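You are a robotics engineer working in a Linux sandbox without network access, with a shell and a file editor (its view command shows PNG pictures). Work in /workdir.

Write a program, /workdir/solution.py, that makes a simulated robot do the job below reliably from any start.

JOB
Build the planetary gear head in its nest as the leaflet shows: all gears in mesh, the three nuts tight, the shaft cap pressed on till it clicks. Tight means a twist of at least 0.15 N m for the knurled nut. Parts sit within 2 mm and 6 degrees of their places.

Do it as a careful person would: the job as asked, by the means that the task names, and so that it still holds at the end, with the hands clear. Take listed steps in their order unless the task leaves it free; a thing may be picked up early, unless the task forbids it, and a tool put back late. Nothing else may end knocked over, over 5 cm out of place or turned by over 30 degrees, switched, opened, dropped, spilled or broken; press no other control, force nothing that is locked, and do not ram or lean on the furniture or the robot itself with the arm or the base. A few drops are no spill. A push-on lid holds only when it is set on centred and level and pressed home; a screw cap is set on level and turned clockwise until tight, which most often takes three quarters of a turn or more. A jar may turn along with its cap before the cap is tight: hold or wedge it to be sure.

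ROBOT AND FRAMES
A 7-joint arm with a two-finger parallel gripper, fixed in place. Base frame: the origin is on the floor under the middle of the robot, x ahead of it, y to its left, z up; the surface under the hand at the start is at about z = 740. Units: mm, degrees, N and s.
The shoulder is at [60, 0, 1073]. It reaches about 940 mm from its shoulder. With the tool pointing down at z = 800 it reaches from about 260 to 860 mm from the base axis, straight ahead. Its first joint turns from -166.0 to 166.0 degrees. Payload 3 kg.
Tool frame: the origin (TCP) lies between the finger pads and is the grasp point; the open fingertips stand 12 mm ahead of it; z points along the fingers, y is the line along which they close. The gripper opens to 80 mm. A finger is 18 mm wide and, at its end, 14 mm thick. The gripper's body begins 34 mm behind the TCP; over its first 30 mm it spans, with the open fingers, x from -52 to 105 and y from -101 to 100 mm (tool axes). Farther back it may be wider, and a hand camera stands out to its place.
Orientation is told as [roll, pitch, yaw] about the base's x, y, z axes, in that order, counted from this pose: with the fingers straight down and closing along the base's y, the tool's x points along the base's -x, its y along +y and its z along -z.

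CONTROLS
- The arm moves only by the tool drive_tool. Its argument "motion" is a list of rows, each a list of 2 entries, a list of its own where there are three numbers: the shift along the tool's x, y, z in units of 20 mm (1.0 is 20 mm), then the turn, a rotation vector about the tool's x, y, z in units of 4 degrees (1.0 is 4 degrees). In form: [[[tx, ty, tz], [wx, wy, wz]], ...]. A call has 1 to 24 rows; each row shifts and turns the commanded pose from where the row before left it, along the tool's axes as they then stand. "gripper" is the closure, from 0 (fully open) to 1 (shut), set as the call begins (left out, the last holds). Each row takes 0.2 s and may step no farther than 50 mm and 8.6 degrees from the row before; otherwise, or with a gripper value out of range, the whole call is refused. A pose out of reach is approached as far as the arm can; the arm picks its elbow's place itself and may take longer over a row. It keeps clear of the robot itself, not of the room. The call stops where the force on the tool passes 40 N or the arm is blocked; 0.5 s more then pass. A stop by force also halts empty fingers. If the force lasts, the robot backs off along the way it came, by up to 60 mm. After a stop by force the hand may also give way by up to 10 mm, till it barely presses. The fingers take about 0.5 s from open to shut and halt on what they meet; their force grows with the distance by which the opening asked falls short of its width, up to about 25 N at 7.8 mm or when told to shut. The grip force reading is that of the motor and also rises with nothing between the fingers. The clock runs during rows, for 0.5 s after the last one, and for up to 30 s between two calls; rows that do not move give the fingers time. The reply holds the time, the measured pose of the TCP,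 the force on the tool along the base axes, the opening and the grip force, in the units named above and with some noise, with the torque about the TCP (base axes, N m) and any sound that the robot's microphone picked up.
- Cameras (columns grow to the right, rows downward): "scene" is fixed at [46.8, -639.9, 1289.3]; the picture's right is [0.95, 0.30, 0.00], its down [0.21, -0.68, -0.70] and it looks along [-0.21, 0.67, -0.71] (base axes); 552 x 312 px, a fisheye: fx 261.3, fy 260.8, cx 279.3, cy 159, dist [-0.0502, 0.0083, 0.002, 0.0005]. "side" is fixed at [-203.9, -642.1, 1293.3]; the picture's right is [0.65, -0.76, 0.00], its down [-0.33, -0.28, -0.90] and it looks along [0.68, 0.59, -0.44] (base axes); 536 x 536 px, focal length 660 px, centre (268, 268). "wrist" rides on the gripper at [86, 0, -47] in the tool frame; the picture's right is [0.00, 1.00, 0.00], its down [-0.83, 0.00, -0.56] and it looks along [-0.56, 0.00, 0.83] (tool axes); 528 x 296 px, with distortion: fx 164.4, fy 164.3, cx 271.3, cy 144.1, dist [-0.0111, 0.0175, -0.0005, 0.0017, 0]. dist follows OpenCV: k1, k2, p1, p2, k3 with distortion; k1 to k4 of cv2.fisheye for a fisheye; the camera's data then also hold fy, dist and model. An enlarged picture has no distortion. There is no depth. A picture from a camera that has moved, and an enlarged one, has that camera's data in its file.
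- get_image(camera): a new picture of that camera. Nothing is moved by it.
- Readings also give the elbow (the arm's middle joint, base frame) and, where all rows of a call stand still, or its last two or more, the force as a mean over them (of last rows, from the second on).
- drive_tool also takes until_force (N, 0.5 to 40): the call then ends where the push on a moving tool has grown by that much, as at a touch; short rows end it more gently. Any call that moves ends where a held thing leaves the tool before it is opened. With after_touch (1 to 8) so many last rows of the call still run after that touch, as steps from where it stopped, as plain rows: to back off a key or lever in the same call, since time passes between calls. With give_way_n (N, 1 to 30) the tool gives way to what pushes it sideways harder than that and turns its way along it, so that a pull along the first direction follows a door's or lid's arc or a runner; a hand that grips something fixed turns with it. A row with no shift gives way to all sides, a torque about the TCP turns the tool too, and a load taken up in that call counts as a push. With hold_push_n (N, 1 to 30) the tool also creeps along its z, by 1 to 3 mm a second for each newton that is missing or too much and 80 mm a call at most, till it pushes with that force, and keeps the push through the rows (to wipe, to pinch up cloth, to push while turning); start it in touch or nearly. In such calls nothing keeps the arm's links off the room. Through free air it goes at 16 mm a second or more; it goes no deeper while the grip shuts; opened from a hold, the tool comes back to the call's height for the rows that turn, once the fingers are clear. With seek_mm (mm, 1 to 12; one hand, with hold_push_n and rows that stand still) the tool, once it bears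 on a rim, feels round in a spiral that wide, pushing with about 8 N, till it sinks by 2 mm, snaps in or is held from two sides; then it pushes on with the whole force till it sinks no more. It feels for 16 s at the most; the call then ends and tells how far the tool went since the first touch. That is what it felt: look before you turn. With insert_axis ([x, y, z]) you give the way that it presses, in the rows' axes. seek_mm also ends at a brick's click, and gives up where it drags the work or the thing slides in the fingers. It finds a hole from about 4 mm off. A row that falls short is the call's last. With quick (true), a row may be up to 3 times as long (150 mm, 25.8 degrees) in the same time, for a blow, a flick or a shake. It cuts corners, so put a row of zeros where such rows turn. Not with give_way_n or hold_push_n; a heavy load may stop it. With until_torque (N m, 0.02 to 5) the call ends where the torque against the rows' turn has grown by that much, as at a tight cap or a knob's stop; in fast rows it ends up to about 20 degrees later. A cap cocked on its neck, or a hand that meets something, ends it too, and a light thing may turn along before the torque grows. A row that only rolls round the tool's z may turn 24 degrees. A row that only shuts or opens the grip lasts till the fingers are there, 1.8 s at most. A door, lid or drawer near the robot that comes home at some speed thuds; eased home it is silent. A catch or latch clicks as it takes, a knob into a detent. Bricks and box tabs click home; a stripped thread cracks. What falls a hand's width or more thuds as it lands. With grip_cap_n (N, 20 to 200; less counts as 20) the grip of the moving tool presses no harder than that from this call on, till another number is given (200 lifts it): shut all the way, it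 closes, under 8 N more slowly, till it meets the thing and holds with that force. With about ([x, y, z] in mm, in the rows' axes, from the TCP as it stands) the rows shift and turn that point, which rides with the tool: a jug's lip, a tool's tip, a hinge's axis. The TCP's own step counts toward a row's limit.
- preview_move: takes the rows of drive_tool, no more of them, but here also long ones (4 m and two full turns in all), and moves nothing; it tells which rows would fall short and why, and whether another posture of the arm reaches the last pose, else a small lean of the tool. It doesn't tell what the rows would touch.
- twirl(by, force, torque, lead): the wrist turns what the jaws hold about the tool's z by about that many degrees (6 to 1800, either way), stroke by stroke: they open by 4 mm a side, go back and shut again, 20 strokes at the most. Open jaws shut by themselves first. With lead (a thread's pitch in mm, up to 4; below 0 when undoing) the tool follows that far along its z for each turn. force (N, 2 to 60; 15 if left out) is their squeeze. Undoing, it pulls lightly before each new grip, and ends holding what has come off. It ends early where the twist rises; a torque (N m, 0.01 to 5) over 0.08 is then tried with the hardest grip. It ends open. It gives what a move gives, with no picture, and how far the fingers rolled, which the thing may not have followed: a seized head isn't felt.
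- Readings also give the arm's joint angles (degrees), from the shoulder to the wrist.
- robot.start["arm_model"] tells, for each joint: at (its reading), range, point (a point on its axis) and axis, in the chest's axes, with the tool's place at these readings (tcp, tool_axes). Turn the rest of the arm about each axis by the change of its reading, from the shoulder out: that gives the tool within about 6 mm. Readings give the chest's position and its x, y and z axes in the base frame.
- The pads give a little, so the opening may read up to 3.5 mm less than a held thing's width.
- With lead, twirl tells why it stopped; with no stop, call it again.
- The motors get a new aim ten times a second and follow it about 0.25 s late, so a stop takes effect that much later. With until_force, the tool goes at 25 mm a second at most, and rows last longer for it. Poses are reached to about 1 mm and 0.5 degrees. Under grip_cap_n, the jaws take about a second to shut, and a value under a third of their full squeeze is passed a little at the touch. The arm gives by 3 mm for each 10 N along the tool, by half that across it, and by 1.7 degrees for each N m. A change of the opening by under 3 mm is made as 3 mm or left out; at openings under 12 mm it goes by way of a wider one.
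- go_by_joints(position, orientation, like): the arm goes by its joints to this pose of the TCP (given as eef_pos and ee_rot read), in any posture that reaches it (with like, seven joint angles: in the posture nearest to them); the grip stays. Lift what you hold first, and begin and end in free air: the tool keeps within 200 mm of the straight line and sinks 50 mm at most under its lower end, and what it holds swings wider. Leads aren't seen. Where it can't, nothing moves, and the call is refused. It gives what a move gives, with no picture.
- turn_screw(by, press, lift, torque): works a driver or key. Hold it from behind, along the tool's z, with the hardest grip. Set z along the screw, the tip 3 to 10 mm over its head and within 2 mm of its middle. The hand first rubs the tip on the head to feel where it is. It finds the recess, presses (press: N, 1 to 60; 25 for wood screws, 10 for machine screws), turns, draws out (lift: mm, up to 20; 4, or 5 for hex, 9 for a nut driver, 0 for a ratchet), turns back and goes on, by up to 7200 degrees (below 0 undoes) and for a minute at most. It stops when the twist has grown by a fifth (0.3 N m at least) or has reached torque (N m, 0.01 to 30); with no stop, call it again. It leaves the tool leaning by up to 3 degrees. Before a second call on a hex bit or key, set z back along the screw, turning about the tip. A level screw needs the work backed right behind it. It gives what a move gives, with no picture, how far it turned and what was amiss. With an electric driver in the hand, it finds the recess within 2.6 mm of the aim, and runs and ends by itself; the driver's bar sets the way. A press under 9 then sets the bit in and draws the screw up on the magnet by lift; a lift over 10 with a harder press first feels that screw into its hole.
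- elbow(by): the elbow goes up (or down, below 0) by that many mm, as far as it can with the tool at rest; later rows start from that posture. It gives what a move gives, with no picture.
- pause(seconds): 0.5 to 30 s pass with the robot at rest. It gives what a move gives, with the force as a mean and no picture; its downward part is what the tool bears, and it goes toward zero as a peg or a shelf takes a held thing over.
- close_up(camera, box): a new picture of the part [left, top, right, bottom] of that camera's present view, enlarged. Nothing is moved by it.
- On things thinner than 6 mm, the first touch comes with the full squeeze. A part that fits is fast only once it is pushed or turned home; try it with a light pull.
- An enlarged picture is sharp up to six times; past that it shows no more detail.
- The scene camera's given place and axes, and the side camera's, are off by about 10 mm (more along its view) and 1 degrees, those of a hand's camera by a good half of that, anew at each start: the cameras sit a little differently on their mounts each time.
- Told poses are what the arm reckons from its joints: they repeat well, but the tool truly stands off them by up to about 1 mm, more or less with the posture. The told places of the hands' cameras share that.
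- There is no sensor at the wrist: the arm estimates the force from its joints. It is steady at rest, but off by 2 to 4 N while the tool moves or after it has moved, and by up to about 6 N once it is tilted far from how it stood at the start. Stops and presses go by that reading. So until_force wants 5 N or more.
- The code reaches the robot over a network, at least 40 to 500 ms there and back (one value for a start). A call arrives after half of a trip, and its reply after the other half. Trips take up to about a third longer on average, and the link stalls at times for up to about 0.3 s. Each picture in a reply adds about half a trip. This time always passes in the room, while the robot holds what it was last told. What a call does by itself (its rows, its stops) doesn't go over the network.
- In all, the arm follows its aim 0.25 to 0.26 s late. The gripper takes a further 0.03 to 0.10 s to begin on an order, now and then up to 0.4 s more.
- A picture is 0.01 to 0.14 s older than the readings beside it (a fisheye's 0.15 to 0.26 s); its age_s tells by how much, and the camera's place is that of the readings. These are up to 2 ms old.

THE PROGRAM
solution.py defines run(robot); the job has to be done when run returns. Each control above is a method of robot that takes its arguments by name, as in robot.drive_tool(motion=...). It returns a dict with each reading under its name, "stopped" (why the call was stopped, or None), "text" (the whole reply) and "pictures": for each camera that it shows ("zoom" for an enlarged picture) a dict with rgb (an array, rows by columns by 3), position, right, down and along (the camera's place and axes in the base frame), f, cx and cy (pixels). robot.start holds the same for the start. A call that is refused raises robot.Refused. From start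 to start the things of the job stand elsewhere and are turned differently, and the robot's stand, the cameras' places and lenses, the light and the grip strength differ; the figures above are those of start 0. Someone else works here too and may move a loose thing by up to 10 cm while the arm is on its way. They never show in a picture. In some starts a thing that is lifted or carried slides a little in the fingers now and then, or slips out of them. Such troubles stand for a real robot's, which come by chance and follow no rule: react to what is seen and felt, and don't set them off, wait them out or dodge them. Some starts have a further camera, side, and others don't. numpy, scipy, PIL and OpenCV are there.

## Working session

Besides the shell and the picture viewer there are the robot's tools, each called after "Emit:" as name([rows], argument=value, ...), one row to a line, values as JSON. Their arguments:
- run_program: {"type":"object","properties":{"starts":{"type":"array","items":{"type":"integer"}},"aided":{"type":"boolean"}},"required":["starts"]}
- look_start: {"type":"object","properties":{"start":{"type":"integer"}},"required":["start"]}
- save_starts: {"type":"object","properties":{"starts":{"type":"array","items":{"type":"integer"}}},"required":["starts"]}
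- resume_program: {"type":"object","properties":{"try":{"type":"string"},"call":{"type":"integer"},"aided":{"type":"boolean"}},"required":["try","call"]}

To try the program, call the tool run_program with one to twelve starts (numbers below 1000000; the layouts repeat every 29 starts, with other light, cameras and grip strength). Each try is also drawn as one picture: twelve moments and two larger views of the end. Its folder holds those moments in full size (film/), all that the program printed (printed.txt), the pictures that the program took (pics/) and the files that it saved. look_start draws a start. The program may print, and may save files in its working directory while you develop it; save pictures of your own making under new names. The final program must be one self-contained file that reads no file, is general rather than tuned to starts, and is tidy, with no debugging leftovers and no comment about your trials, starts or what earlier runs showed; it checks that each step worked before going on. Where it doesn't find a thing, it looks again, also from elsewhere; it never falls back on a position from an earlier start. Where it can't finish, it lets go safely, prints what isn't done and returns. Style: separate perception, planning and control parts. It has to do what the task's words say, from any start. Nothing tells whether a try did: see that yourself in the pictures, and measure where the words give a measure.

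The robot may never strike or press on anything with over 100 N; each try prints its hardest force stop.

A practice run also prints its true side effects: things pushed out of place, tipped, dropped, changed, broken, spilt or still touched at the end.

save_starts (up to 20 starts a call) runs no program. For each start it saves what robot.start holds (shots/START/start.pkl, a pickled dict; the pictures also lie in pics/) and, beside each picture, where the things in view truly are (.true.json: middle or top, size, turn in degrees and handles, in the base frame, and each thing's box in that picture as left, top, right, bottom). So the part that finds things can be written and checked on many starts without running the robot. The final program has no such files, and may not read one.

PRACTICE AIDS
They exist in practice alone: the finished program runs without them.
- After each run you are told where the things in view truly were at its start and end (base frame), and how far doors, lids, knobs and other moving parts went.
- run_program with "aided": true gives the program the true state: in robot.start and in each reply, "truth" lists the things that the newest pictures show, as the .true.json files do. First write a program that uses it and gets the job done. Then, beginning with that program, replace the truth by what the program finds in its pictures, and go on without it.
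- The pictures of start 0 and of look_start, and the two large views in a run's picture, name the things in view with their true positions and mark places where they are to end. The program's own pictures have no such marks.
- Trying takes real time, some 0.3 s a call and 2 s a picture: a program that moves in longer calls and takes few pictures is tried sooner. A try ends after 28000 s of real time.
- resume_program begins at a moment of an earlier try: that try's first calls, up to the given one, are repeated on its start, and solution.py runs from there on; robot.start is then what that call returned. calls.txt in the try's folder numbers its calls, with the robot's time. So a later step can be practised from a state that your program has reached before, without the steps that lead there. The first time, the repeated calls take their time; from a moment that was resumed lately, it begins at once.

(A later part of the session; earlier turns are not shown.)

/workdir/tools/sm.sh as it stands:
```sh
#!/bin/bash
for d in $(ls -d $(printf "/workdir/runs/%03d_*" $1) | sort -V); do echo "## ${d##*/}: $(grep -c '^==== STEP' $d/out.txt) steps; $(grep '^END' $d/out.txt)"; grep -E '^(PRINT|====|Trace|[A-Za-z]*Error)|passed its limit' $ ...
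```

```bash
cd /workdir && wc -l src/* && ls runs | tail -20 && bash tools/sm.sh 40
```

```text
   112 src/00_head.py
   213 src/10_shapes.py
   130 src/15_bench.py
   289 src/20_view.py
   174 src/25_find.py
   214 src/27_identify.py
    32 src/30_camera.py
   255 src/40_plan.py
   404 src/45_grasp.py
   196 src/50_arm.py
   656 src/60_job.py
  2675 total
038_start91
038_start92
038_start95
038_start99
039_start118
039_start120
039_start124
039_start126
039_start128
039_start131
039_start132
039_start134
039_start138
039_start140
039_start141
039_start142
040_start147
040_start160
040_start189
040_start218
## 040_start147: 7 steps; END real 699 cpu 167
   [hook call 299] Stopped: stop. Not built in: output flange, bearing, output carrier, tall ring gear, steel planet gear, steel 
## 040_start160: 6 steps; END real 630 cpu 179
      2    [flip stage carrier] trouble there is no free place to set the part down
   [hook call 242] Stopped: stop. Not built in: output flange, bearing, output carrier, tall ring gear, steel planet gear, steel 
## 040_start189: 6 steps; END real 563 cpu 151
   [hook call 200] Stopped: stop. Not built in: output flange, bearing, output carrier, tall ring gear, steel planet gear, steel 
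## 040_start218: 3 steps; END real 359 cpu 120
   [flip stage carrier] trouble the stage carrier is not where it was just now
   [flip stage carrier] Traceback (most recent call last):
   [flip stage carrier] TypeError: cannot unpack non-iterable NoneType object
```

```bash
cd /workdir && cat src/00_head.py src/40_plan.py
```

```text
"""Builds the planetary gear head in its nest, in the order of the leaflet.

The file has five parts: geometry, the shapes of the parts, perception, planning and control;
the job at its end ties them together. Units are mm, degrees and N. Poses are 4 x 4 matrices.
"""
import re
from contextlib import suppress
from dataclasses import dataclass, field, replace
from functools import cache, cached_property
from itertools import product

import cv2
import numpy as np
from scipy import ndimage
from scipy.optimize import least_squares
from scipy.spatial.transform import Rotation


class Trouble(Exception):
    """A step did not work out; the text says what is amiss."""


class Dropped(Trouble):
    """The part has slipped out of the fingers."""


class Lost(Trouble):
    """A thing is nowhere to be seen, so that it is no use to try again."""


# ======================================================================================
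# Geometry
# ======================================================================================

TOOL_DOWN = np.diag([-1.0, 1.0, -1.0])
UP = np.array([0.0, 0.0, 1.0])


def rotation(vector):
    """The matrix of a rotation vector in degrees."""
    return cv2.Rodrigues(np.radians(np.asarray(vector, float)))[0]


def rotation_vector(matrix):
    return Rotation.from_matrix(matrix).as_rotvec(degrees=True)


def pose(position=(0, 0, 0), axes=np.eye(3)):
    result = np.eye(4)
    result[:3, :3], result[:3, 3] = axes, position
    return result


def upright(position, yaw=0.0):
    return pose(position, rotation([0, 0, yaw]))


def tool_pose(position, heading, lean=0.0):
    """The tool with its camera looking along `heading`, the fingers leaning that way by `lean`."""
    return pose(position, rotation([0, 0, heading]) @ rotation([0, -lean, 0]) @ TOOL_DOWN)


def inverse(frame):
    return pose(-frame[:3, :3].T @ frame[:3, 3], frame[:3, :3].T)


def transform(frame, points):
    return np.asarray(points, float) @ frame[:3, :3].T + frame[:3, 3]


def shifted(frame, shift):
    return pose(frame[:3, 3] + shift, frame[:3, :3])


def raised(frame, height):
    return shifted(frame, height * UP)


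def bearing_of(vector):
    return float(np.degrees(np.arctan2(vector[1], vector[0])))


def direction(angle):
    """The level unit vectors at these angles from the x axis."""
    angle = np.radians(angle)
    return np.stack([np.cos(angle), np.sin(angle), np.zeros_like(angle)], -1)


def yaw_of(frame):
    return bearing_of(frame[:3, 0])


def heading_of(tool):
    return bearing_of(tool[:3, 1]) - 90


def tilt_of(frame):
    """The angle between a frame's z axis and the upward vertical."""
    return float(np.degrees(np.arccos(np.clip(frame[2, 2], -1, 1))))


def wrap(angle, period=360.0):
    return (angle + period / 2) % period - period / 2


def level_distance(a, b):
    return float(np.hypot(a[0] - b[0], a[1] - b[1]))


def unit(vectors):
    return vectors / np.maximum(np.linalg.norm(vectors, axis=-1, keepdims=True), 1e-9)



# ======================================================================================
# Planning: reach, clearance and ways
# ======================================================================================

SHOULDER = np.array([60.0, 0.0, 1073.0])
WRIST_BEHIND, WRIST_ASIDE = 207.0, 88.0
WRIST_NEAREST, WRIST_EASY, WRIST_FARTHEST = 228.0, 706.0, 716.0
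EASY_RADIUS = 510.0
UPPER_ARM, FOREARM, FOREARM_KINK = 326.6, 392.8, 12.1
ROLL_MIDDLE, ROLL_SPAN, WIDEST_TWIST, LEAST_BEND = -45.0, 150.0, 80.0, -24.0
TRAVEL_MARGIN, TRAVEL_HEADROOM = 16.0, 12.0
TRAVEL_STEP, RISE_STEP, SINK_STEP = 30.0, 16.0, 10.0


def azimuth_of(point):
    return bearing_of(point - SHOULDER)


@dataclass
class Posture:
    """The place of the wrist, and the angles of the arm's last three joints."""
    wrist: np.ndarray
    twist: float
    bend: float
    roll: float


def arm_posture(tool):
    """The arm at this pose with its elbow up."""
    axis = tool[:3, 2]
    behind = tool[:3, 3] - WRIST_BEHIND * axis
    outward = direction(azimuth_of(behind))
    for _ in range(4):
        reach = behind - WRIST_ASIDE * outward - SHOULDER
        stretch, ahead, left = np.linalg.norm(reach), *direction(bearing_of(reach) + np.array([0, 90]))
        spread = np.clip((stretch ** 2 + FOREARM ** 2 - UPPER_ARM ** 2) / (2 * stretch * FOREARM), -1, 1)
        pitch = np.arcsin(reach[2] / stretch) - np.arccos(spread) - np.radians(FOREARM_KINK)
        forearm = np.cos(pitch) * ahead + np.sin(pitch) * UP
        across = np.cross(forearm, axis)
        hinge = unit(np.copysign(1, across @ left) * across + 0.03 * left)
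        outward = unit(np.cross(axis, hinge))
    twist, bend, roll = np.degrees([np.arccos(np.clip(hinge @ left, -1, 1)), np.arctan2(across @ hinge, forearm @ axis),
                                    np.arctan2(outward @ tool[:3, 1], -outward @ tool[:3, 0])])
    return Posture(behind - WRIST_ASIDE * outward, twist, bend, ROLL_MIDDLE + wrap(roll - ROLL_MIDDLE))


def stretch_of(tool):
    """How far the arm must stretch from the shoulder to the wrist for this pose."""
    return float(np.linalg.norm(arm_posture(tool).wrist - SHOULDER))


def wrist_turn(tool):
    """How far the last joint stands from the middle of its range."""
    return abs(arm_posture(tool).roll - ROLL_MIDDLE)


def split_pose(tool):
    """A tool pose as its heading, counted from the arm's azimuth, and the tilt laid over that."""
    across = np.cross(-UP, tool[:3, 2])
    tilt = unit(across) * np.degrees(np.arctan2(np.linalg.norm(across), -tool[2, 2]))
    heading = heading_of(pose(axes=rotation(-tilt) @ tool[:3, :3])) - azimuth_of(tool[:3, 3])
    roll = arm_posture(tool).roll
    return wrap(heading + roll) - roll, tilt


def lean_of(tool):
    return 180 - tilt_of(tool)


def reachable(tool, farthest=WRIST_FARTHEST):
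    """With the wrist nearly straight, the arm may leave the twist to its last joint, which needs room for it."""
    posture = arm_posture(tool)
    roll = abs(posture.roll - ROLL_MIDDLE) + posture.twist * (abs(posture.bend) < 25)
    return (WRIST_NEAREST <= np.linalg.norm(posture.wrist - SHOULDER) <= farthest
            and posture.twist < WIDEST_TWIST and posture.bend > LEAST_BEND and roll <= ROLL_SPAN)


def leaned_into_reach(tool):
    """The pose, leaned towards or away from the robot by as little as its reach needs."""
    across = direction(azimuth_of(tool[:3, 3]) + 90) * (1 if stretch_of(tool) < WRIST_NEAREST else -1)
    for lean in range(46):
        leaned = pose(tool[:3, 3], rotation(lean * across) @ tool[:3, :3])
        if WRIST_NEAREST <= stretch_of(leaned) <= WRIST_FARTHEST:
            return leaned
    return tool


def box_points(box, step):
    """Points on the edges and the front face of a box."""
    ticks = [np.linspace(low, high, int(np.ceil((high - low) / step)) + 1) for low, high in box]
    grid = np.stack(np.meshgrid(*ticks), -1).reshape(-1, 3)
    sides = (grid == np.array(box)[:, 0]) | (grid == np.array(box)[:, 1])
    return grid[(sides.sum(1) >= 2) | (grid[:, 2] == box[2][1])]


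@cache
def finger_points(opening):
    return np.concatenate([box_points(box, 4) for box in hand_boxes(opening)[:6]])


BODY_POINTS = np.concatenate(
    [box_points(box, 6) for box in hand_boxes(0)[6:7] + hand_boxes(0)[9:]]
    + [box_points(box, 14) for box in hand_boxes(0)[7:9] + [((-55, 55), (-55, 55), (-290, -130))]])


@cache
def hand_points(opening):
    """Points on the hand and the wrist, in the tool frame."""
    return np.concatenate([finger_points(opening), BODY_POINTS])


def swept_points(tool, points):
    """The hand's points at that pose, with points along the underside of the forearm."""
    wrist = arm_posture(tool).wrist
    along = wrist + np.arange(0, 241, 40)[:, None] * unit(SHOULDER - wrist)
    sides = 65 * np.array([-UP, direction(azimuth_of(wrist) + 90), direction(azimuth_of(wrist) - 90)])
    return np.concatenate([transform(tool, points), (along[:, None] + sides).reshape(-1, 3)])


def line(start, end, step, turn=8.0):
    """Poses at even steps on the straight way to `end`."""
    swing = rotation_vector(start[:3, :3].T @ end[:3, :3])
    shift = end[:3, 3] - start[:3, 3]
    count = int(np.ceil(max(1, np.linalg.norm(shift) / step, np.linalg.norm(swing) / turn)))
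    return [pose(start[:3, 3] + shift * share, start[:3, :3] @ rotation(swing * share))
            for share in np.arange(1, count + 1) / count]


def arc(start, end, height, dip):
    """Poses on a level way round the robot, drawn in towards it by `dip` in the middle."""
    ends = []
    for tool in (start, end):
        heading, tilt = split_pose(tool)
        ends.append(np.array([azimuth_of(tool[:3, 3]), level_distance(tool[:3, 3], SHOULDER), heading, *tilt]))
    change = ends[1] - ends[0]
    length = np.hypot(np.radians(change[0]) * max(ends[0][1], ends[1][1]), abs(change[1]) + 2 * dip)
    turn = np.hypot(change[0] + change[2], np.linalg.norm(change[3:]))
    poses = []
    for share in np.linspace(0, 1, 1 + int(np.ceil(max(1, length / TRAVEL_STEP, turn / 7.5)))):
        azimuth, radius, heading, *tilt = ends[0] + share * change
        place = SHOULDER + max(radius - dip * np.sin(np.pi * share), min(radius, 340)) * direction(azimuth)
        level = tool_pose([*place[:2], height], azimuth + heading)
        poses.append(leaned_into_reach(pose(level[:3, 3], rotation(tilt) @ level[:3, :3])))
    return poses


def plan_way(start, end, points, bench):
    """Two lists of poses: one takes the hand's points up and across all obstacles, the other down to `end`."""
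    obstacles = bench.obstacles()
    ways = []
    for dip in (0, 90, 180):
        height = max(start[2, 3], end[2, 3])
        for _ in range(6):
            across = arc(start, end, height, dip)
            clouds = [swept_points(tool, points) for tool in across]
            lacking = TRAVEL_HEADROOM - min(min(obstacles.headroom(cloud, TRAVEL_MARGIN),
                                                cloud[:, 2].min() - bench.loose_top) for cloud in clouds)
            if lacking <= 0:
                ways.append((height + dip / 3, across))
                break
            height += lacking + 0.5
        if ways and ways[0][0] < max(start[2, 3], end[2, 3], bench.table + 200) + 1:
            break
    if not ways:
        raise Trouble("there is no free way for the arm")
    across = min(ways, key=lambda way: way[0])[1]
    rise = [leaned_into_reach(tool) for tool in line(start, across[0], RISE_STEP)]
    sink = [leaned_into_reach(tool) for tool in line(across[-1], end, SINK_STEP)[:-1]] + [end]
    return in_rows(start, rise + rise[-1:] + across[1:]), in_rows(across[-1], sink)


def in_rows(start, poses):
    """The poses, with more put between those that are too far apart for one row."""
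    rows = [start]
    for tool in poses:
        rows += line(rows[-1], tool, TRAVEL_STEP * 1.3, 8.4)
    return rows[1:]


def overview(azimuth, bench, radius=400.0):
    """A pose high over the near part of the table."""
    return tool_pose([*(SHOULDER + radius * direction(azimuth))[:2], bench.table + 340], azimuth)


def camera_over(point, heading, lean):
    """The tool pose that has the camera at that point."""
    tool = tool_pose([0, 0, 0], heading, lean)
    return shifted(tool, point - transform(tool, CAMERA_ON_TOOL))


def in_free_air(tool, opening, bench, obstacles):
    cloud = swept_points(tool, hand_points(opening))
    return cloud[:, 2].min() > bench.loose_top + 4 and obstacles.gap(cloud) > 12


def bench_cells(bench):
    """Points all over the part of the table that can be reached."""
    cells = plan_grid(bench.nest, np.arange(-200, 440, 40.0), np.arange(-600, 601, 40.0)).reshape(-1, 3)
    distances = np.linalg.norm((cells - SHOULDER)[:, :2], axis=1)
    free = [all(block.gap(cell[None]) > 0 for block in bench.blocks) for cell in cells]
    return cells[(distances > 200) & (distances < 920) & free]


def covered(cells, tool, bench):
    """Which cells the camera has in good view from that pose."""
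    eye = transform(tool, CAMERA_ON_TOOL)
    rays = unit(cells - eye)
    across, down, along = (rays @ tool[:3, :3] @ CAMERA_AXES).T
    good = (rays[:, 2] < -0.76) & (np.abs(across) < 1.25 * along) & (down > -0.68 * along) & (down < 0.24 * along)
    for block in bench.blocks:
        good &= ~block.hides(cells, eye, 0.0)
    return good


def next_look(cells, height, start, opening, bench):
    """The pose, with the camera so high over the table, that shows the most of these cells."""
    options = []
    for cell in cells[::max(1, len(cells) // 40)]:
        azimuth = azimuth_of(cell)
        distance = level_distance(cell, SHOULDER)
        place = cell + direction(azimuth) * (np.clip(distance, 330, 760) - distance)
        for heading in azimuth + np.arange(-90, 181, 45):
            tool = camera_over(place + height * UP, heading, -20.0)
            if reachable(tool, WRIST_EASY):
                effort = (abs(split_pose(tool)[0] - split_pose(start)[0]) / 2000
                          + level_distance(tool[:3, 3], start[:3, 3]) / 3000)
                options.append((covered(cells, tool, bench).sum() * (1 - effort), tool))
    obstacles = bench.obstacles()
    for gain, tool in sorted(options, key=lambda option: -option[0]):
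        if gain > 0 and not bench.mishaps_at(tool) and in_free_air(tool, opening, bench, obstacles):
            return tool
    return None


def in_view(points, tool, bench):
    """Whether the camera has all the points in its picture from that pose, with no block in the way."""
    eye = transform(tool, CAMERA_ON_TOOL)
    across, down, along = ((points - eye) @ tool[:3, :3] @ CAMERA_AXES).T
    inside = (np.abs(across) < 1.4 * along) & (down > -0.82 * along) & (down < 0.3 * along)
    return inside.all() and not any(block.hides(points, eye, 0.0).any() for block in bench.blocks)


def look_pose(points, heading, height, bench):
    """A pose that shows the points from as nearly above as can be, at about that heading and height."""
    middle, obstacles = points.mean(0) * [1, 1, 0], bench.obstacles()
    options = product((0, 30, -30, 60, -60, 90, -90, 135, -135, 180), (5, 25, 50, 90, 140), (0, -20, 20), (0, 50, 110))
    for turn, back, lean, higher in sorted(options, key=lambda option: np.abs(option) @ [1 / 50, 1 / 40, 1 / 15, 1 / 50]):
        eye = middle - back * direction(heading + turn) + (bench.table + height + higher) * UP
        tool = camera_over(eye, heading + turn, lean)
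        if (reachable(tool, WRIST_EASY) and not bench.mishaps_at(tool) and in_view(points, tool, bench)
                and in_free_air(tool, FULL_OPENING, bench, obstacles)):
            return tool
    raise Trouble("there is no pose from which the camera could see that place")
```

```bash
cd /workdir && cat src/45_grasp.py
```

```text
# ======================================================================================
# Planning: grasps, seats and places to set a part down
# ======================================================================================

@dataclass(eq=False)
class Hold:
    """How the fingers take a shape. Heights count from its foot."""
    width: float
    tips: float           # the height of the fingertips
    pinch: float          # the height of the middle of the band that they pinch
    places: list          # the hand's heading, and its offset from the shape's axis along that heading
    gap: float = 10.0     # the fingers open by so much more to take it
    slack: float = 8.0    # and by so much more to let it go
    floor: float = 0.0    # the fingers must stay above this
    aside: float = 0.0    # how far from its axis they pinch it
    along: tuple = (0,)   # when it lies, they may pinch it so much farther along its axis
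    spread: float = 0.0   # their opening when they press on it
    top: float = None     # where they press on it, if not on its highest point


def every(step, first=0, offsets=(0.0,)):
    return list(product(range(first, 360, step), offsets))


PLANET_HOLD = Hold(24, 5, 8.5, every(12, first=6), slack=3)
HOLDS = {
    OUTPUT_FLANGE: Hold(6, 50, 58, every(120, 0, [STUD_CIRCLE]) + every(120, 60, [-STUD_CIRCLE]),
                        gap=18, slack=14, aside=STUD_CIRCLE, spread=24, top=17.6),
    INPUT_FLANGE: Hold(40, 9.5, 13, every(15), floor=8, spread=24),
    TALL_RING: Hold(76, 20, 25, every(60), gap=4, slack=4, spread=62),
    SHORT_RING: Hold(76, 6, 12, every(60), gap=4, slack=4, spread=62),
    OUTPUT_CARRIER: Hold(55, 41, 49.8, every(12, offsets=(-2, 2)), top=52.3),
    STAGE_CARRIER: Hold(55, 8, 15, every(12), top=17.6),
    STEEL_PLANET: PLANET_HOLD,
    NYLON_PLANET: PLANET_HOLD,
    BEARING: Hold(32, 4, 7, every(15, offsets=(-2, 2)), spread=15),
    PINION: Hold(11.6, 23, 28, every(15), gap=12, along=(0, 11)),
    NUT: Hold(20, 8, 11.5, every(15)),
    CAP: Hold(17, 3, 7.5, every(15)),
}
FALLEN_HOLDS = {**HOLDS, INPUT_FLANGE: Hold(76, -4, 4, every(60), gap=4, slack=4)}
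LEANS = (0, 8, 14, 18, 22, 26, 30, 38, -10, -18, -26, -34, -42, -47, -52, -57, -62)
BODY_CLEARANCE, NARROW_GAP = 6.0, 4.0
MISHAP_COST = 10.0
DRAG_LENGTH, HOOK_DEPTH = 45.0, 7.0
BACK_OFF = 60.0


def hold_of(thing):
    return (HOLDS if tilt_of(thing.frame) < 10 else FALLEN_HOLDS)[thing.shape]


def slides_well(thing):
    """Whether it follows a fingertip that presses on it, and neither topples nor rolls."""
    return not lies_tilted(thing.frame) and thing.shape.height < 1.5 * thing.shape.radius


@dataclass(eq=False)
class Grip:
    """A way to take a thing: `place` as in its hold, the lean of the fingers, how much wider they open,
    and how much higher than usual they pinch it."""
    place: tuple
    lean: float
    gap: float
    lift: float = 0.0

    def tool_for(self, thing):
        hold, (heading, offset), frame = hold_of(thing), self.place, thing.frame
        if lies_tilted(frame):
            heading += bearing_of(frame[:3, 2])
            roll = wrap(bearing_of(frame[2, :2]), 120) if thing.shape.radius > STUD_CIRCLE else 0.0
            pinch = transform(frame, hold.aside * direction(bearing_of(frame[2, :2]) - roll) + (hold.pinch + offset) * UP)
            tool = pose(pinch, rotation(-roll * frame[:3, 2]) @ tool_pose(pinch, heading, self.lean)[:3, :3])
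        else:
            heading += yaw_of(frame)
            tool = tool_pose(transform(frame, hold.pinch * UP) + offset * direction(heading), heading, self.lean)
        tool = shifted(tool, (hold.pinch - hold.tips - FINGERTIP) * tool[:3, 2] + self.lift * UP)
        floor = thing.floor + 1.5 + hold.floor * (tilt_of(frame) < 10)
        lacking = max(0.0, floor - transform(tool, finger_points(hold.width))[:, 2].min())
        return shifted(tool, lacking * UP + min(lacking, 4.0) * tool[:3, 2] * [1, 1, 0])

    def depth(self, thing):
        """How far the hand sinks to take the thing, from where its fingers are just above it."""
        return thing.top + 5 - transform(self.tool_for(thing), finger_points(hold_of(thing).width))[:, 2].min()


@dataclass(eq=False)
class Load:
    """A part in the hand; `grasp` is its pose in the tool frame."""
    shape: Shape
    hold: Hold
    grasp: np.ndarray
    askew: bool = False   # it is not held in its usual way, and `grasp` is only roughly right

    def at(self, tool):
        return Thing(self.shape, tool @ self.grasp)

    def tool_for(self, frame):
        return frame @ inverse(self.grasp)


def load_of(thing, tool):
    return Load(thing.shape, hold_of(thing), inverse(tool) @ thing.frame)


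def body_height(tool):
    return transform(tool, BODY_POINTS)[:, 2].min()


def posture_cost(tool, bench, obstacles, opening):
    """How awkward a pose is for the arm and how near it brings the hand to things; None if it will not do."""
    if not reachable(tool) or body_height(tool) < bench.table + BODY_CLEARANCE:
        return None
    gap = obstacles.gap(swept_points(tool, hand_points(opening)))
    if gap < 2.5:
        return None
    return (max(0.0, 10 - gap) + wrist_turn(tool) / 45 + max(0.0, stretch_of(tool) - WRIST_EASY) / 2
            + MISHAP_COST * bench.mishaps_at(tool) ** 2)


def rank_grips(thing, leans, bench, cramped=False):
    """The grips with these leans that the hand can get to, as (cost, grip), cheapest first.
    In a cramped place more headings are tried, and the hand pinches higher and keeps less room."""
    hold, obstacles = hold_of(thing), bench.obstacles(thing, cramped)
    itself, ranked, lift = Obstacles([thing]), [], 5.0 * cramped
    places = every(2) if cramped and not thing.shape.period else hold.places
    for place, lean in product(every(180, offsets=hold.along) if lies_tilted(thing.frame) else places, leans):
        tool = Grip(place, lean, hold.gap, lift).tool_for(thing)
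        if not reachable(tool) or itself.gap(transform(tool, BODY_POINTS)) < 4:
            continue
        for gap in (hold.gap, NARROW_GAP):
            cost = posture_cost(tool, bench, obstacles, hold.width + gap)
            if cost is not None:
                sight = np.linspace(thing.middle, transform(raised(tool, 15), CAMERA_ON_TOOL), 16)[3:]
                cost += abs(lean) / 6 + (hold.gap - gap) + np.clip(8 - obstacles.gap(sight), 0, 8)
                ranked.append((cost, Grip(place, lean, gap, lift)))
                break
    return sorted(ranked, key=lambda option: option[0])


def release_height(tool, opening, obstacles, margin=1.2):
    """How far above that pose the hand has to stop so as not to touch anything."""
    return max(0.0, -obstacles.headroom(swept_points(tool, hand_points(opening)), margin))


def best_seat(load, seats, obstacles):
    """Of the poses in which the part may sit, the one that the hand gets to best, as (cost, pose); or None."""
    hold, options = load.hold, []
    for seat in seats:
        tool = load.tool_for(seat)
        if reachable(tool) and wrist_turn(tool) < ROLL_SPAN - 20:
            heights = [release_height(tool, hold.width + hold.slack, obstacles, margin) for margin in (1.2, 3.0)]
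            options.append((heights[0] + 0.3 * heights[1] + wrist_turn(tool) / 60, seat))
    return min(options, key=lambda option: option[0], default=None)


def plan_straight_grip(thing, seats, bench):
    """The grip from straight above that suits both the thing's place and its seat; or None."""
    if tilt_of(thing.frame) > 10:
        return None
    obstacles, options, known = bench.obstacles(without=thing), [], {}
    for cost, grip in rank_grips(thing, [0], bench)[:30]:
        kind = grip.place if thing.shape.period else grip.place[1]
        if kind not in known:
            known[kind] = best_seat(load_of(thing, grip.tool_for(thing)), seats, obstacles)
        if known[kind]:
            options.append((cost + known[kind][0], grip))
    return min(options, key=lambda option: option[0], default=(0, None))[1]


def set_down_pose(load, tilt, heading, spot):
    """The tool pose at that heading that stands the load on the spot, tilted along the heading.
    A load that is held askew is put down as it hangs."""
    tool = tool_pose(spot, heading)
    if not load.askew:
        axis = TOOL_DOWN @ load.grasp[:3, 2]
        turned = np.degrees(np.arctan2(axis[0], axis[2]))
        tool = tool_pose(spot, heading, turned - np.copysign(tilt, turned))
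        wanted = rotation(np.copysign(tilt, turned) * direction(heading + 90)) @ UP
        tool = pose(spot, rotation(np.degrees(np.cross(load.at(tool).frame[:3, 2], wanted))) @ tool[:3, :3])
    thing = load.at(tool)
    return shifted(tool, spot - [*thing.middle[:2], thing.floor])


@dataclass
class Release:
    """How a load is let go on a table: at which tilt and how high above it, and the rest that it then falls to."""
    tilt: float = 0.0
    height: float = 0.0
    rest: float = 0.0
    cost: float = 0.0

    @property
    def back_off(self):
        """How far the hand draws back along its fingers, to be out of the way of a part that topples."""
        return BACK_OFF * (self.tilt - self.rest > 30)


def best_release(load):
    """The release by which the load comes to lie as nearly upright as can be; or None."""
    shape, options = load.shape, []
    for tilt, height in product(range(0, 130, 4), (0, 10, 20)):
        rest, *others = {shape.falls_to(tilt + error) for error in (-6, 6)}
        tool = set_down_pose(load, tilt, 0.0, height * UP)
        fingers = transform(tool, finger_points(load.hold.width))
        if not others and body_height(tool) > BODY_CLEARANCE and fingers[:, 2].min() > -3:
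            options.append(Release(tilt, height, rest, rest + abs(tilt - rest) / 2 + lean_of(tool) / 12 + 2 * height))
    return min(options, key=lambda option: option.cost, default=None)


def plan_moving_grip(thing, bench):
    """A grip with which the thing can be set down elsewhere, more upright if it lies. Gives (cost, grip), or None."""
    options, releases, tilt = [], {}, tilt_of(thing.frame)
    grips = rank_grips(thing, LEANS, bench)
    if not grips and not slides_well(thing):
        grips = rank_grips(thing, range(-64, 40), bench, cramped=True)
    for cost, grip in grips:
        kind = (grip.place if lies_tilted(thing.frame) else None, grip.lean)
        if kind not in releases:
            releases[kind] = best_release(load_of(thing, grip.tool_for(thing)))
        if releases[kind]:
            no_better = releases[kind].rest > max(1, tilt - 15)
            options.append((cost + releases[kind].cost + 100 * no_better, grip))
    return min(options, key=lambda option: option[0], default=None)


def free_spots(shape, near, bench):
    """Places on the mat, in easy reach and with room round them, the best first."""
    spots = plan_grid(bench.nest, np.arange(-150, 200, 20.0), np.arange(-500, 501, 20.0)).reshape(-1, 3)
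    spots = spots[np.abs(np.linalg.norm((spots - SHOULDER)[:, :2], axis=1) - EASY_RADIUS) < 130]
    room = [np.linalg.norm((spots - thing.middle)[:, :2], axis=1) - thing.shape.radius - thing.shape.height / 3
            for thing in bench.fixed + bench.loose]
    room += [[block.gap(spot[None]) - 50 for spot in spots] for block in bench.blocks]
    merit = np.minimum(np.min(room, axis=0) - shape.radius, 60) - np.linalg.norm(spots - near, axis=1) / 20
    return spots[np.argsort(-merit)]


def plan_set_down(load, release, start, bench):
    """The tool pose that has the load ready for that release, on a free place of the mat."""
    opening, obstacles = load.hold.width + load.hold.gap, bench.obstacles()
    for spot in free_spots(load.shape, start[:3, 3], bench)[:200:4]:
        options = []
        for heading in azimuth_of(spot) + np.arange(-105, 196, 15):
            tool = set_down_pose(load, release.tilt, heading, spot + release.height * UP)
            costs = [posture_cost(shifted(tool, -back * tool[:3, 2]), bench, obstacles, opening)
                     for back in {0, release.back_off}]
            if None not in costs:
                options.append((max(costs) + abs(split_pose(tool)[0] - split_pose(start)[0]) / 90, tool))
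        if options and min(cost for cost, _ in options) < 8:
            return min(options, key=lambda option: option[0])[1]
    raise Trouble("there is no free place to set the part down")


def plan_rough_grip(thing, bench):
    """For a thing that lies where the hand has no room across it: the opening and the pose that pinch its top
    lengthwise. Or None."""
    points, tips = np.concatenate(thing.circles()).reshape(-1, 3), max(thing.top - 12, thing.floor + 1.5)
    obstacles, options = bench.obstacles(without=thing), []
    for heading in bearing_of(thing.frame[:3, 2]) + np.array([90, 270]):
        level = upright(thing.middle, heading)
        band = transform(inverse(level), points[points[:, 2] > tips - 6])
        ends = band[np.abs(band[:, 0]) < 13, 1]
        tool = tool_pose([*transform(level, [0, (ends.min() + ends.max()) / 2, 0])[:2], tips + FINGERTIP], heading)
        cost = posture_cost(tool, bench, obstacles, round(np.ptp(ends)) + 9)
        if cost is not None and np.ptp(ends) + 9 <= FULL_OPENING:
            options.append((cost, (round(np.ptp(ends)) + 9, tool)))
    return min(options, key=lambda option: option[0], default=(0, None))[1]


def drag_ways(thing, bench):
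    """The shifts by which a thing can slide over the table, as (cost, shift), the one to the best place first."""
    obstacles, points, ways = bench.obstacles(without=thing), np.concatenate(thing.circles()).reshape(-1, 3) + 2 * UP, []
    least = min(obstacles.gap(points), 1.0) - 0.5
    for shift in DRAG_LENGTH * direction(np.arange(0, 360, 20)):
        gaps = [obstacles.gap(points + share * shift) for share in (0.1, 0.3, 0.65, 1.0)]
        if min(gaps) > least and bench.spans(thing.middle + 2 * shift):
            ways.append((abs(level_distance(thing.middle + shift, SHOULDER) - EASY_RADIUS) / 4 - gaps[-1], shift))
    return sorted(ways, key=lambda way: way[0])


def fingertip_pose(point, axes, side):
    """The pose with these axes that has a fingertip's lowest part on the point: that of the left or right
    finger of the open hand, or with `side` 0 that of the shut fingers."""
    half_tip = np.array([8.0, 6.0 if side else 13.0])
    tip = [0, side * (FULL_OPENING / 2 + 7)] - half_tip * np.clip(axes[2, :2] / 0.15, -1, 1)
    return pose(point - axes @ [*tip, FINGERTIP], axes)


@dataclass
class Drag:
    """How a thing is drawn over the table: from that pose the fingertip sinks by `depth` at the most, and shifts."""
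    opening: float
    tool: np.ndarray
    depth: float
    shift: np.ndarray


def catch_points(thing, shift, hooked):
    """Where a fingertip may start from to draw the thing by that shift: low behind its top, or just above it."""
    hold, stands = HOLDS[thing.shape], tilt_of(thing.frame) < 10
    top = thing.floor + hold.top if stands and hold.top else thing.top
    points = np.concatenate(thing.circles()).reshape(-1, 3)
    middle = np.array([*points[points[:, 2] > top - HOOK_DEPTH, :2].mean(0), top])
    if hooked:
        lowered = middle - min(HOOK_DEPTH, top - thing.floor - 7) * UP
        return lowered - np.arange(0, thing.shape.radius + 24, 2)[:, None] * unit(shift)
    return np.array([middle + unit(shift) * (hold.spread / 2 + 7 if stands and hold.spread else 3) + 2 * UP])


def drag_starts(points, lean, itself, table):
    """The openings and poses with that lean in which a fingertip is at the first of the points that has room."""
    for heading, side in product(azimuth_of(points[0]) + np.arange(0, 360, 15), (0, -1, 1)):
        tool = fingertip_pose(points[0], lean @ tool_pose(UP, heading)[:3, :3], side)
        opening = FULL_OPENING * abs(side)
        hand = transform(tool, hand_points(opening))
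        if hand[:, 2].min() > table + 5 and reachable(tool):
            step = next((step for step in points - points[0] if itself.gap(hand + step + UP) > 0.5), None)
            if step is not None:
                yield opening, shifted(tool, step)


def plan_drag(thing, bench):
    """The way to draw a thing that the fingers cannot get round to a better place."""
    obstacles, itself, azimuth = bench.obstacles(without=thing), Obstacles([thing]), azimuth_of(thing.middle)
    leans = sorted(product(range(-20, 57, 4), range(-40, 41, 8)), key=lambda lean: np.hypot(*lean))
    hooks = (False, True) if slides_well(thing) else (True, False)
    for hooked, (outward, aside), (_, shift) in product(hooks, leans, drag_ways(thing, bench)[:3]):
        lean, options = rotation(aside * direction(azimuth) - outward * direction(azimuth + 90)), []
        for opening, tool in drag_starts(catch_points(thing, shift, hooked), lean, itself, bench.table):
            costs = [posture_cost(shifted(tool, share * shift - 2 * UP), bench, obstacles, opening) for share in (0, 1)]
            if None not in costs:
                options.append((sum(costs) + opening / FULL_OPENING, Drag(opening, tool, 2 if hooked else 8, shift)))
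        if options:
            return min(options, key=lambda option: option[0])[1]
    raise Trouble(f"the hand cannot get at the {thing.shape.name}")


def plan_press(point, opening, heading, obstacles):
    """The pose in which the fingertips lie on that point with the hand clear of all else."""
    options = []
    for turn, offset in product(range(0, 360, 10), (0.0, -2.0, 2.0)):
        tool = tool_pose(point + FINGERTIP * UP + offset * direction(heading + turn), heading + turn)
        if reachable(tool) and wrist_turn(tool) < ROLL_SPAN - 20:
            heights = [release_height(raised(tool, 1.5), opening, obstacles, margin) for margin in (1.2, 3.0)]
            options.append((3 * heights[0] + 0.3 * heights[1] + abs(wrap(turn)) / 120 + abs(offset) / 4, tool))
    return min(options, key=lambda option: option[0])[1]


def overhangs_nest(thing, bench):
    """Whether a loose thing reaches into the room that the gear head needs."""
    points = np.concatenate(thing.circles()).reshape(-1, 3) - bench.base[:3, 3]
    return bool(np.any((np.hypot(points[:, 0], points[:, 1]) < NEST_RADIUS + 6) & (points[:, 2] > -1)))


# ======================================================================================
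# Planning: the steps of the leaflet
# ======================================================================================

@dataclass(eq=False)
class Step:
    """One part to build in. Heights count from the foot of the output flange, or from the part's seat."""
    shape: Shape
    height: float        # of its seat
    entry: float         # it first meets the gear head so far above its seat
    rest: float = 0.0    # it stops so far above its seat until it is pressed or turned home
    wiggle: float = 3.0  # it may be turned by so much either way to find its way in
    place: int = 0       # which of three pins or studs it goes on
    push_fit: bool = False
    nudge: bool = False  # it is started with a light push before it is let go


STEPS = [
    Step(OUTPUT_FLANGE, 0.0, 6.0, wiggle=1.5),
    Step(BEARING, 11.0, 7.0, rest=5.5, wiggle=0, push_fit=True),
    Step(OUTPUT_CARRIER, -25.0, 46.0, wiggle=0),
    Step(TALL_RING, 8.0, 64.5, wiggle=1.5),
    *(Step(STEEL_PLANET, 27.3, 11.7, wiggle=8, place=pin) for pin in range(3)),
    Step(STAGE_CARRIER, 27.3, 12.0, wiggle=14),
    Step(SHORT_RING, 39.0, 33.5, wiggle=1.5),
    *(Step(NYLON_PLANET, 44.9, 13.1, wiggle=8, place=pin) for pin in range(3)),
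    Step(PINION, 44.8, 12.1, wiggle=16),
    Step(INPUT_FLANGE, 58.0, 34.0, wiggle=1.5),
    *(Step(NUT, 66.0, 6.5, rest=6.0, wiggle=0, place=stud) for stud in range(3)),
    Step(BEARING, 69.0, 23.0, rest=19.7, wiggle=0, push_fit=True, nudge=True),
    Step(CAP, 80.9, 11.4, rest=10.0, wiggle=0, push_fit=True, nudge=True),
]


def seats_of(step, base, pins):
    """All poses in which the step's part is rightly seated; `pins` is the pose of the top carrier's pins."""
    shape, place = step.shape, np.zeros(3)
    if shape in (STEEL_PLANET, NYLON_PLANET):
        pins = inverse(base) @ pins
        angle = wrap(yaw_of(pins), 120) + 120 * step.place
        place = (pins[:3, 3] + PIN_CIRCLE * direction(angle)) * [1, 1, 0]
        yaws = angle * (1 - RING_TEETH / PLANET_TEETH) + np.arange(0, 360, shape.period)
    elif shape in (OUTPUT_CARRIER, STAGE_CARRIER):
        yaws = [stud + turn for stud in (0, 120, 240) for turn in (0, -4, 4, -8, 8)]
    else:
        place = STUD_CIRCLE * direction(120 * step.place) if shape is NUT else place
        yaws = range(0, 360, shape.period or 5)
    return [base @ upright(place + step.height * UP, yaw) for yaw in yaws]
```

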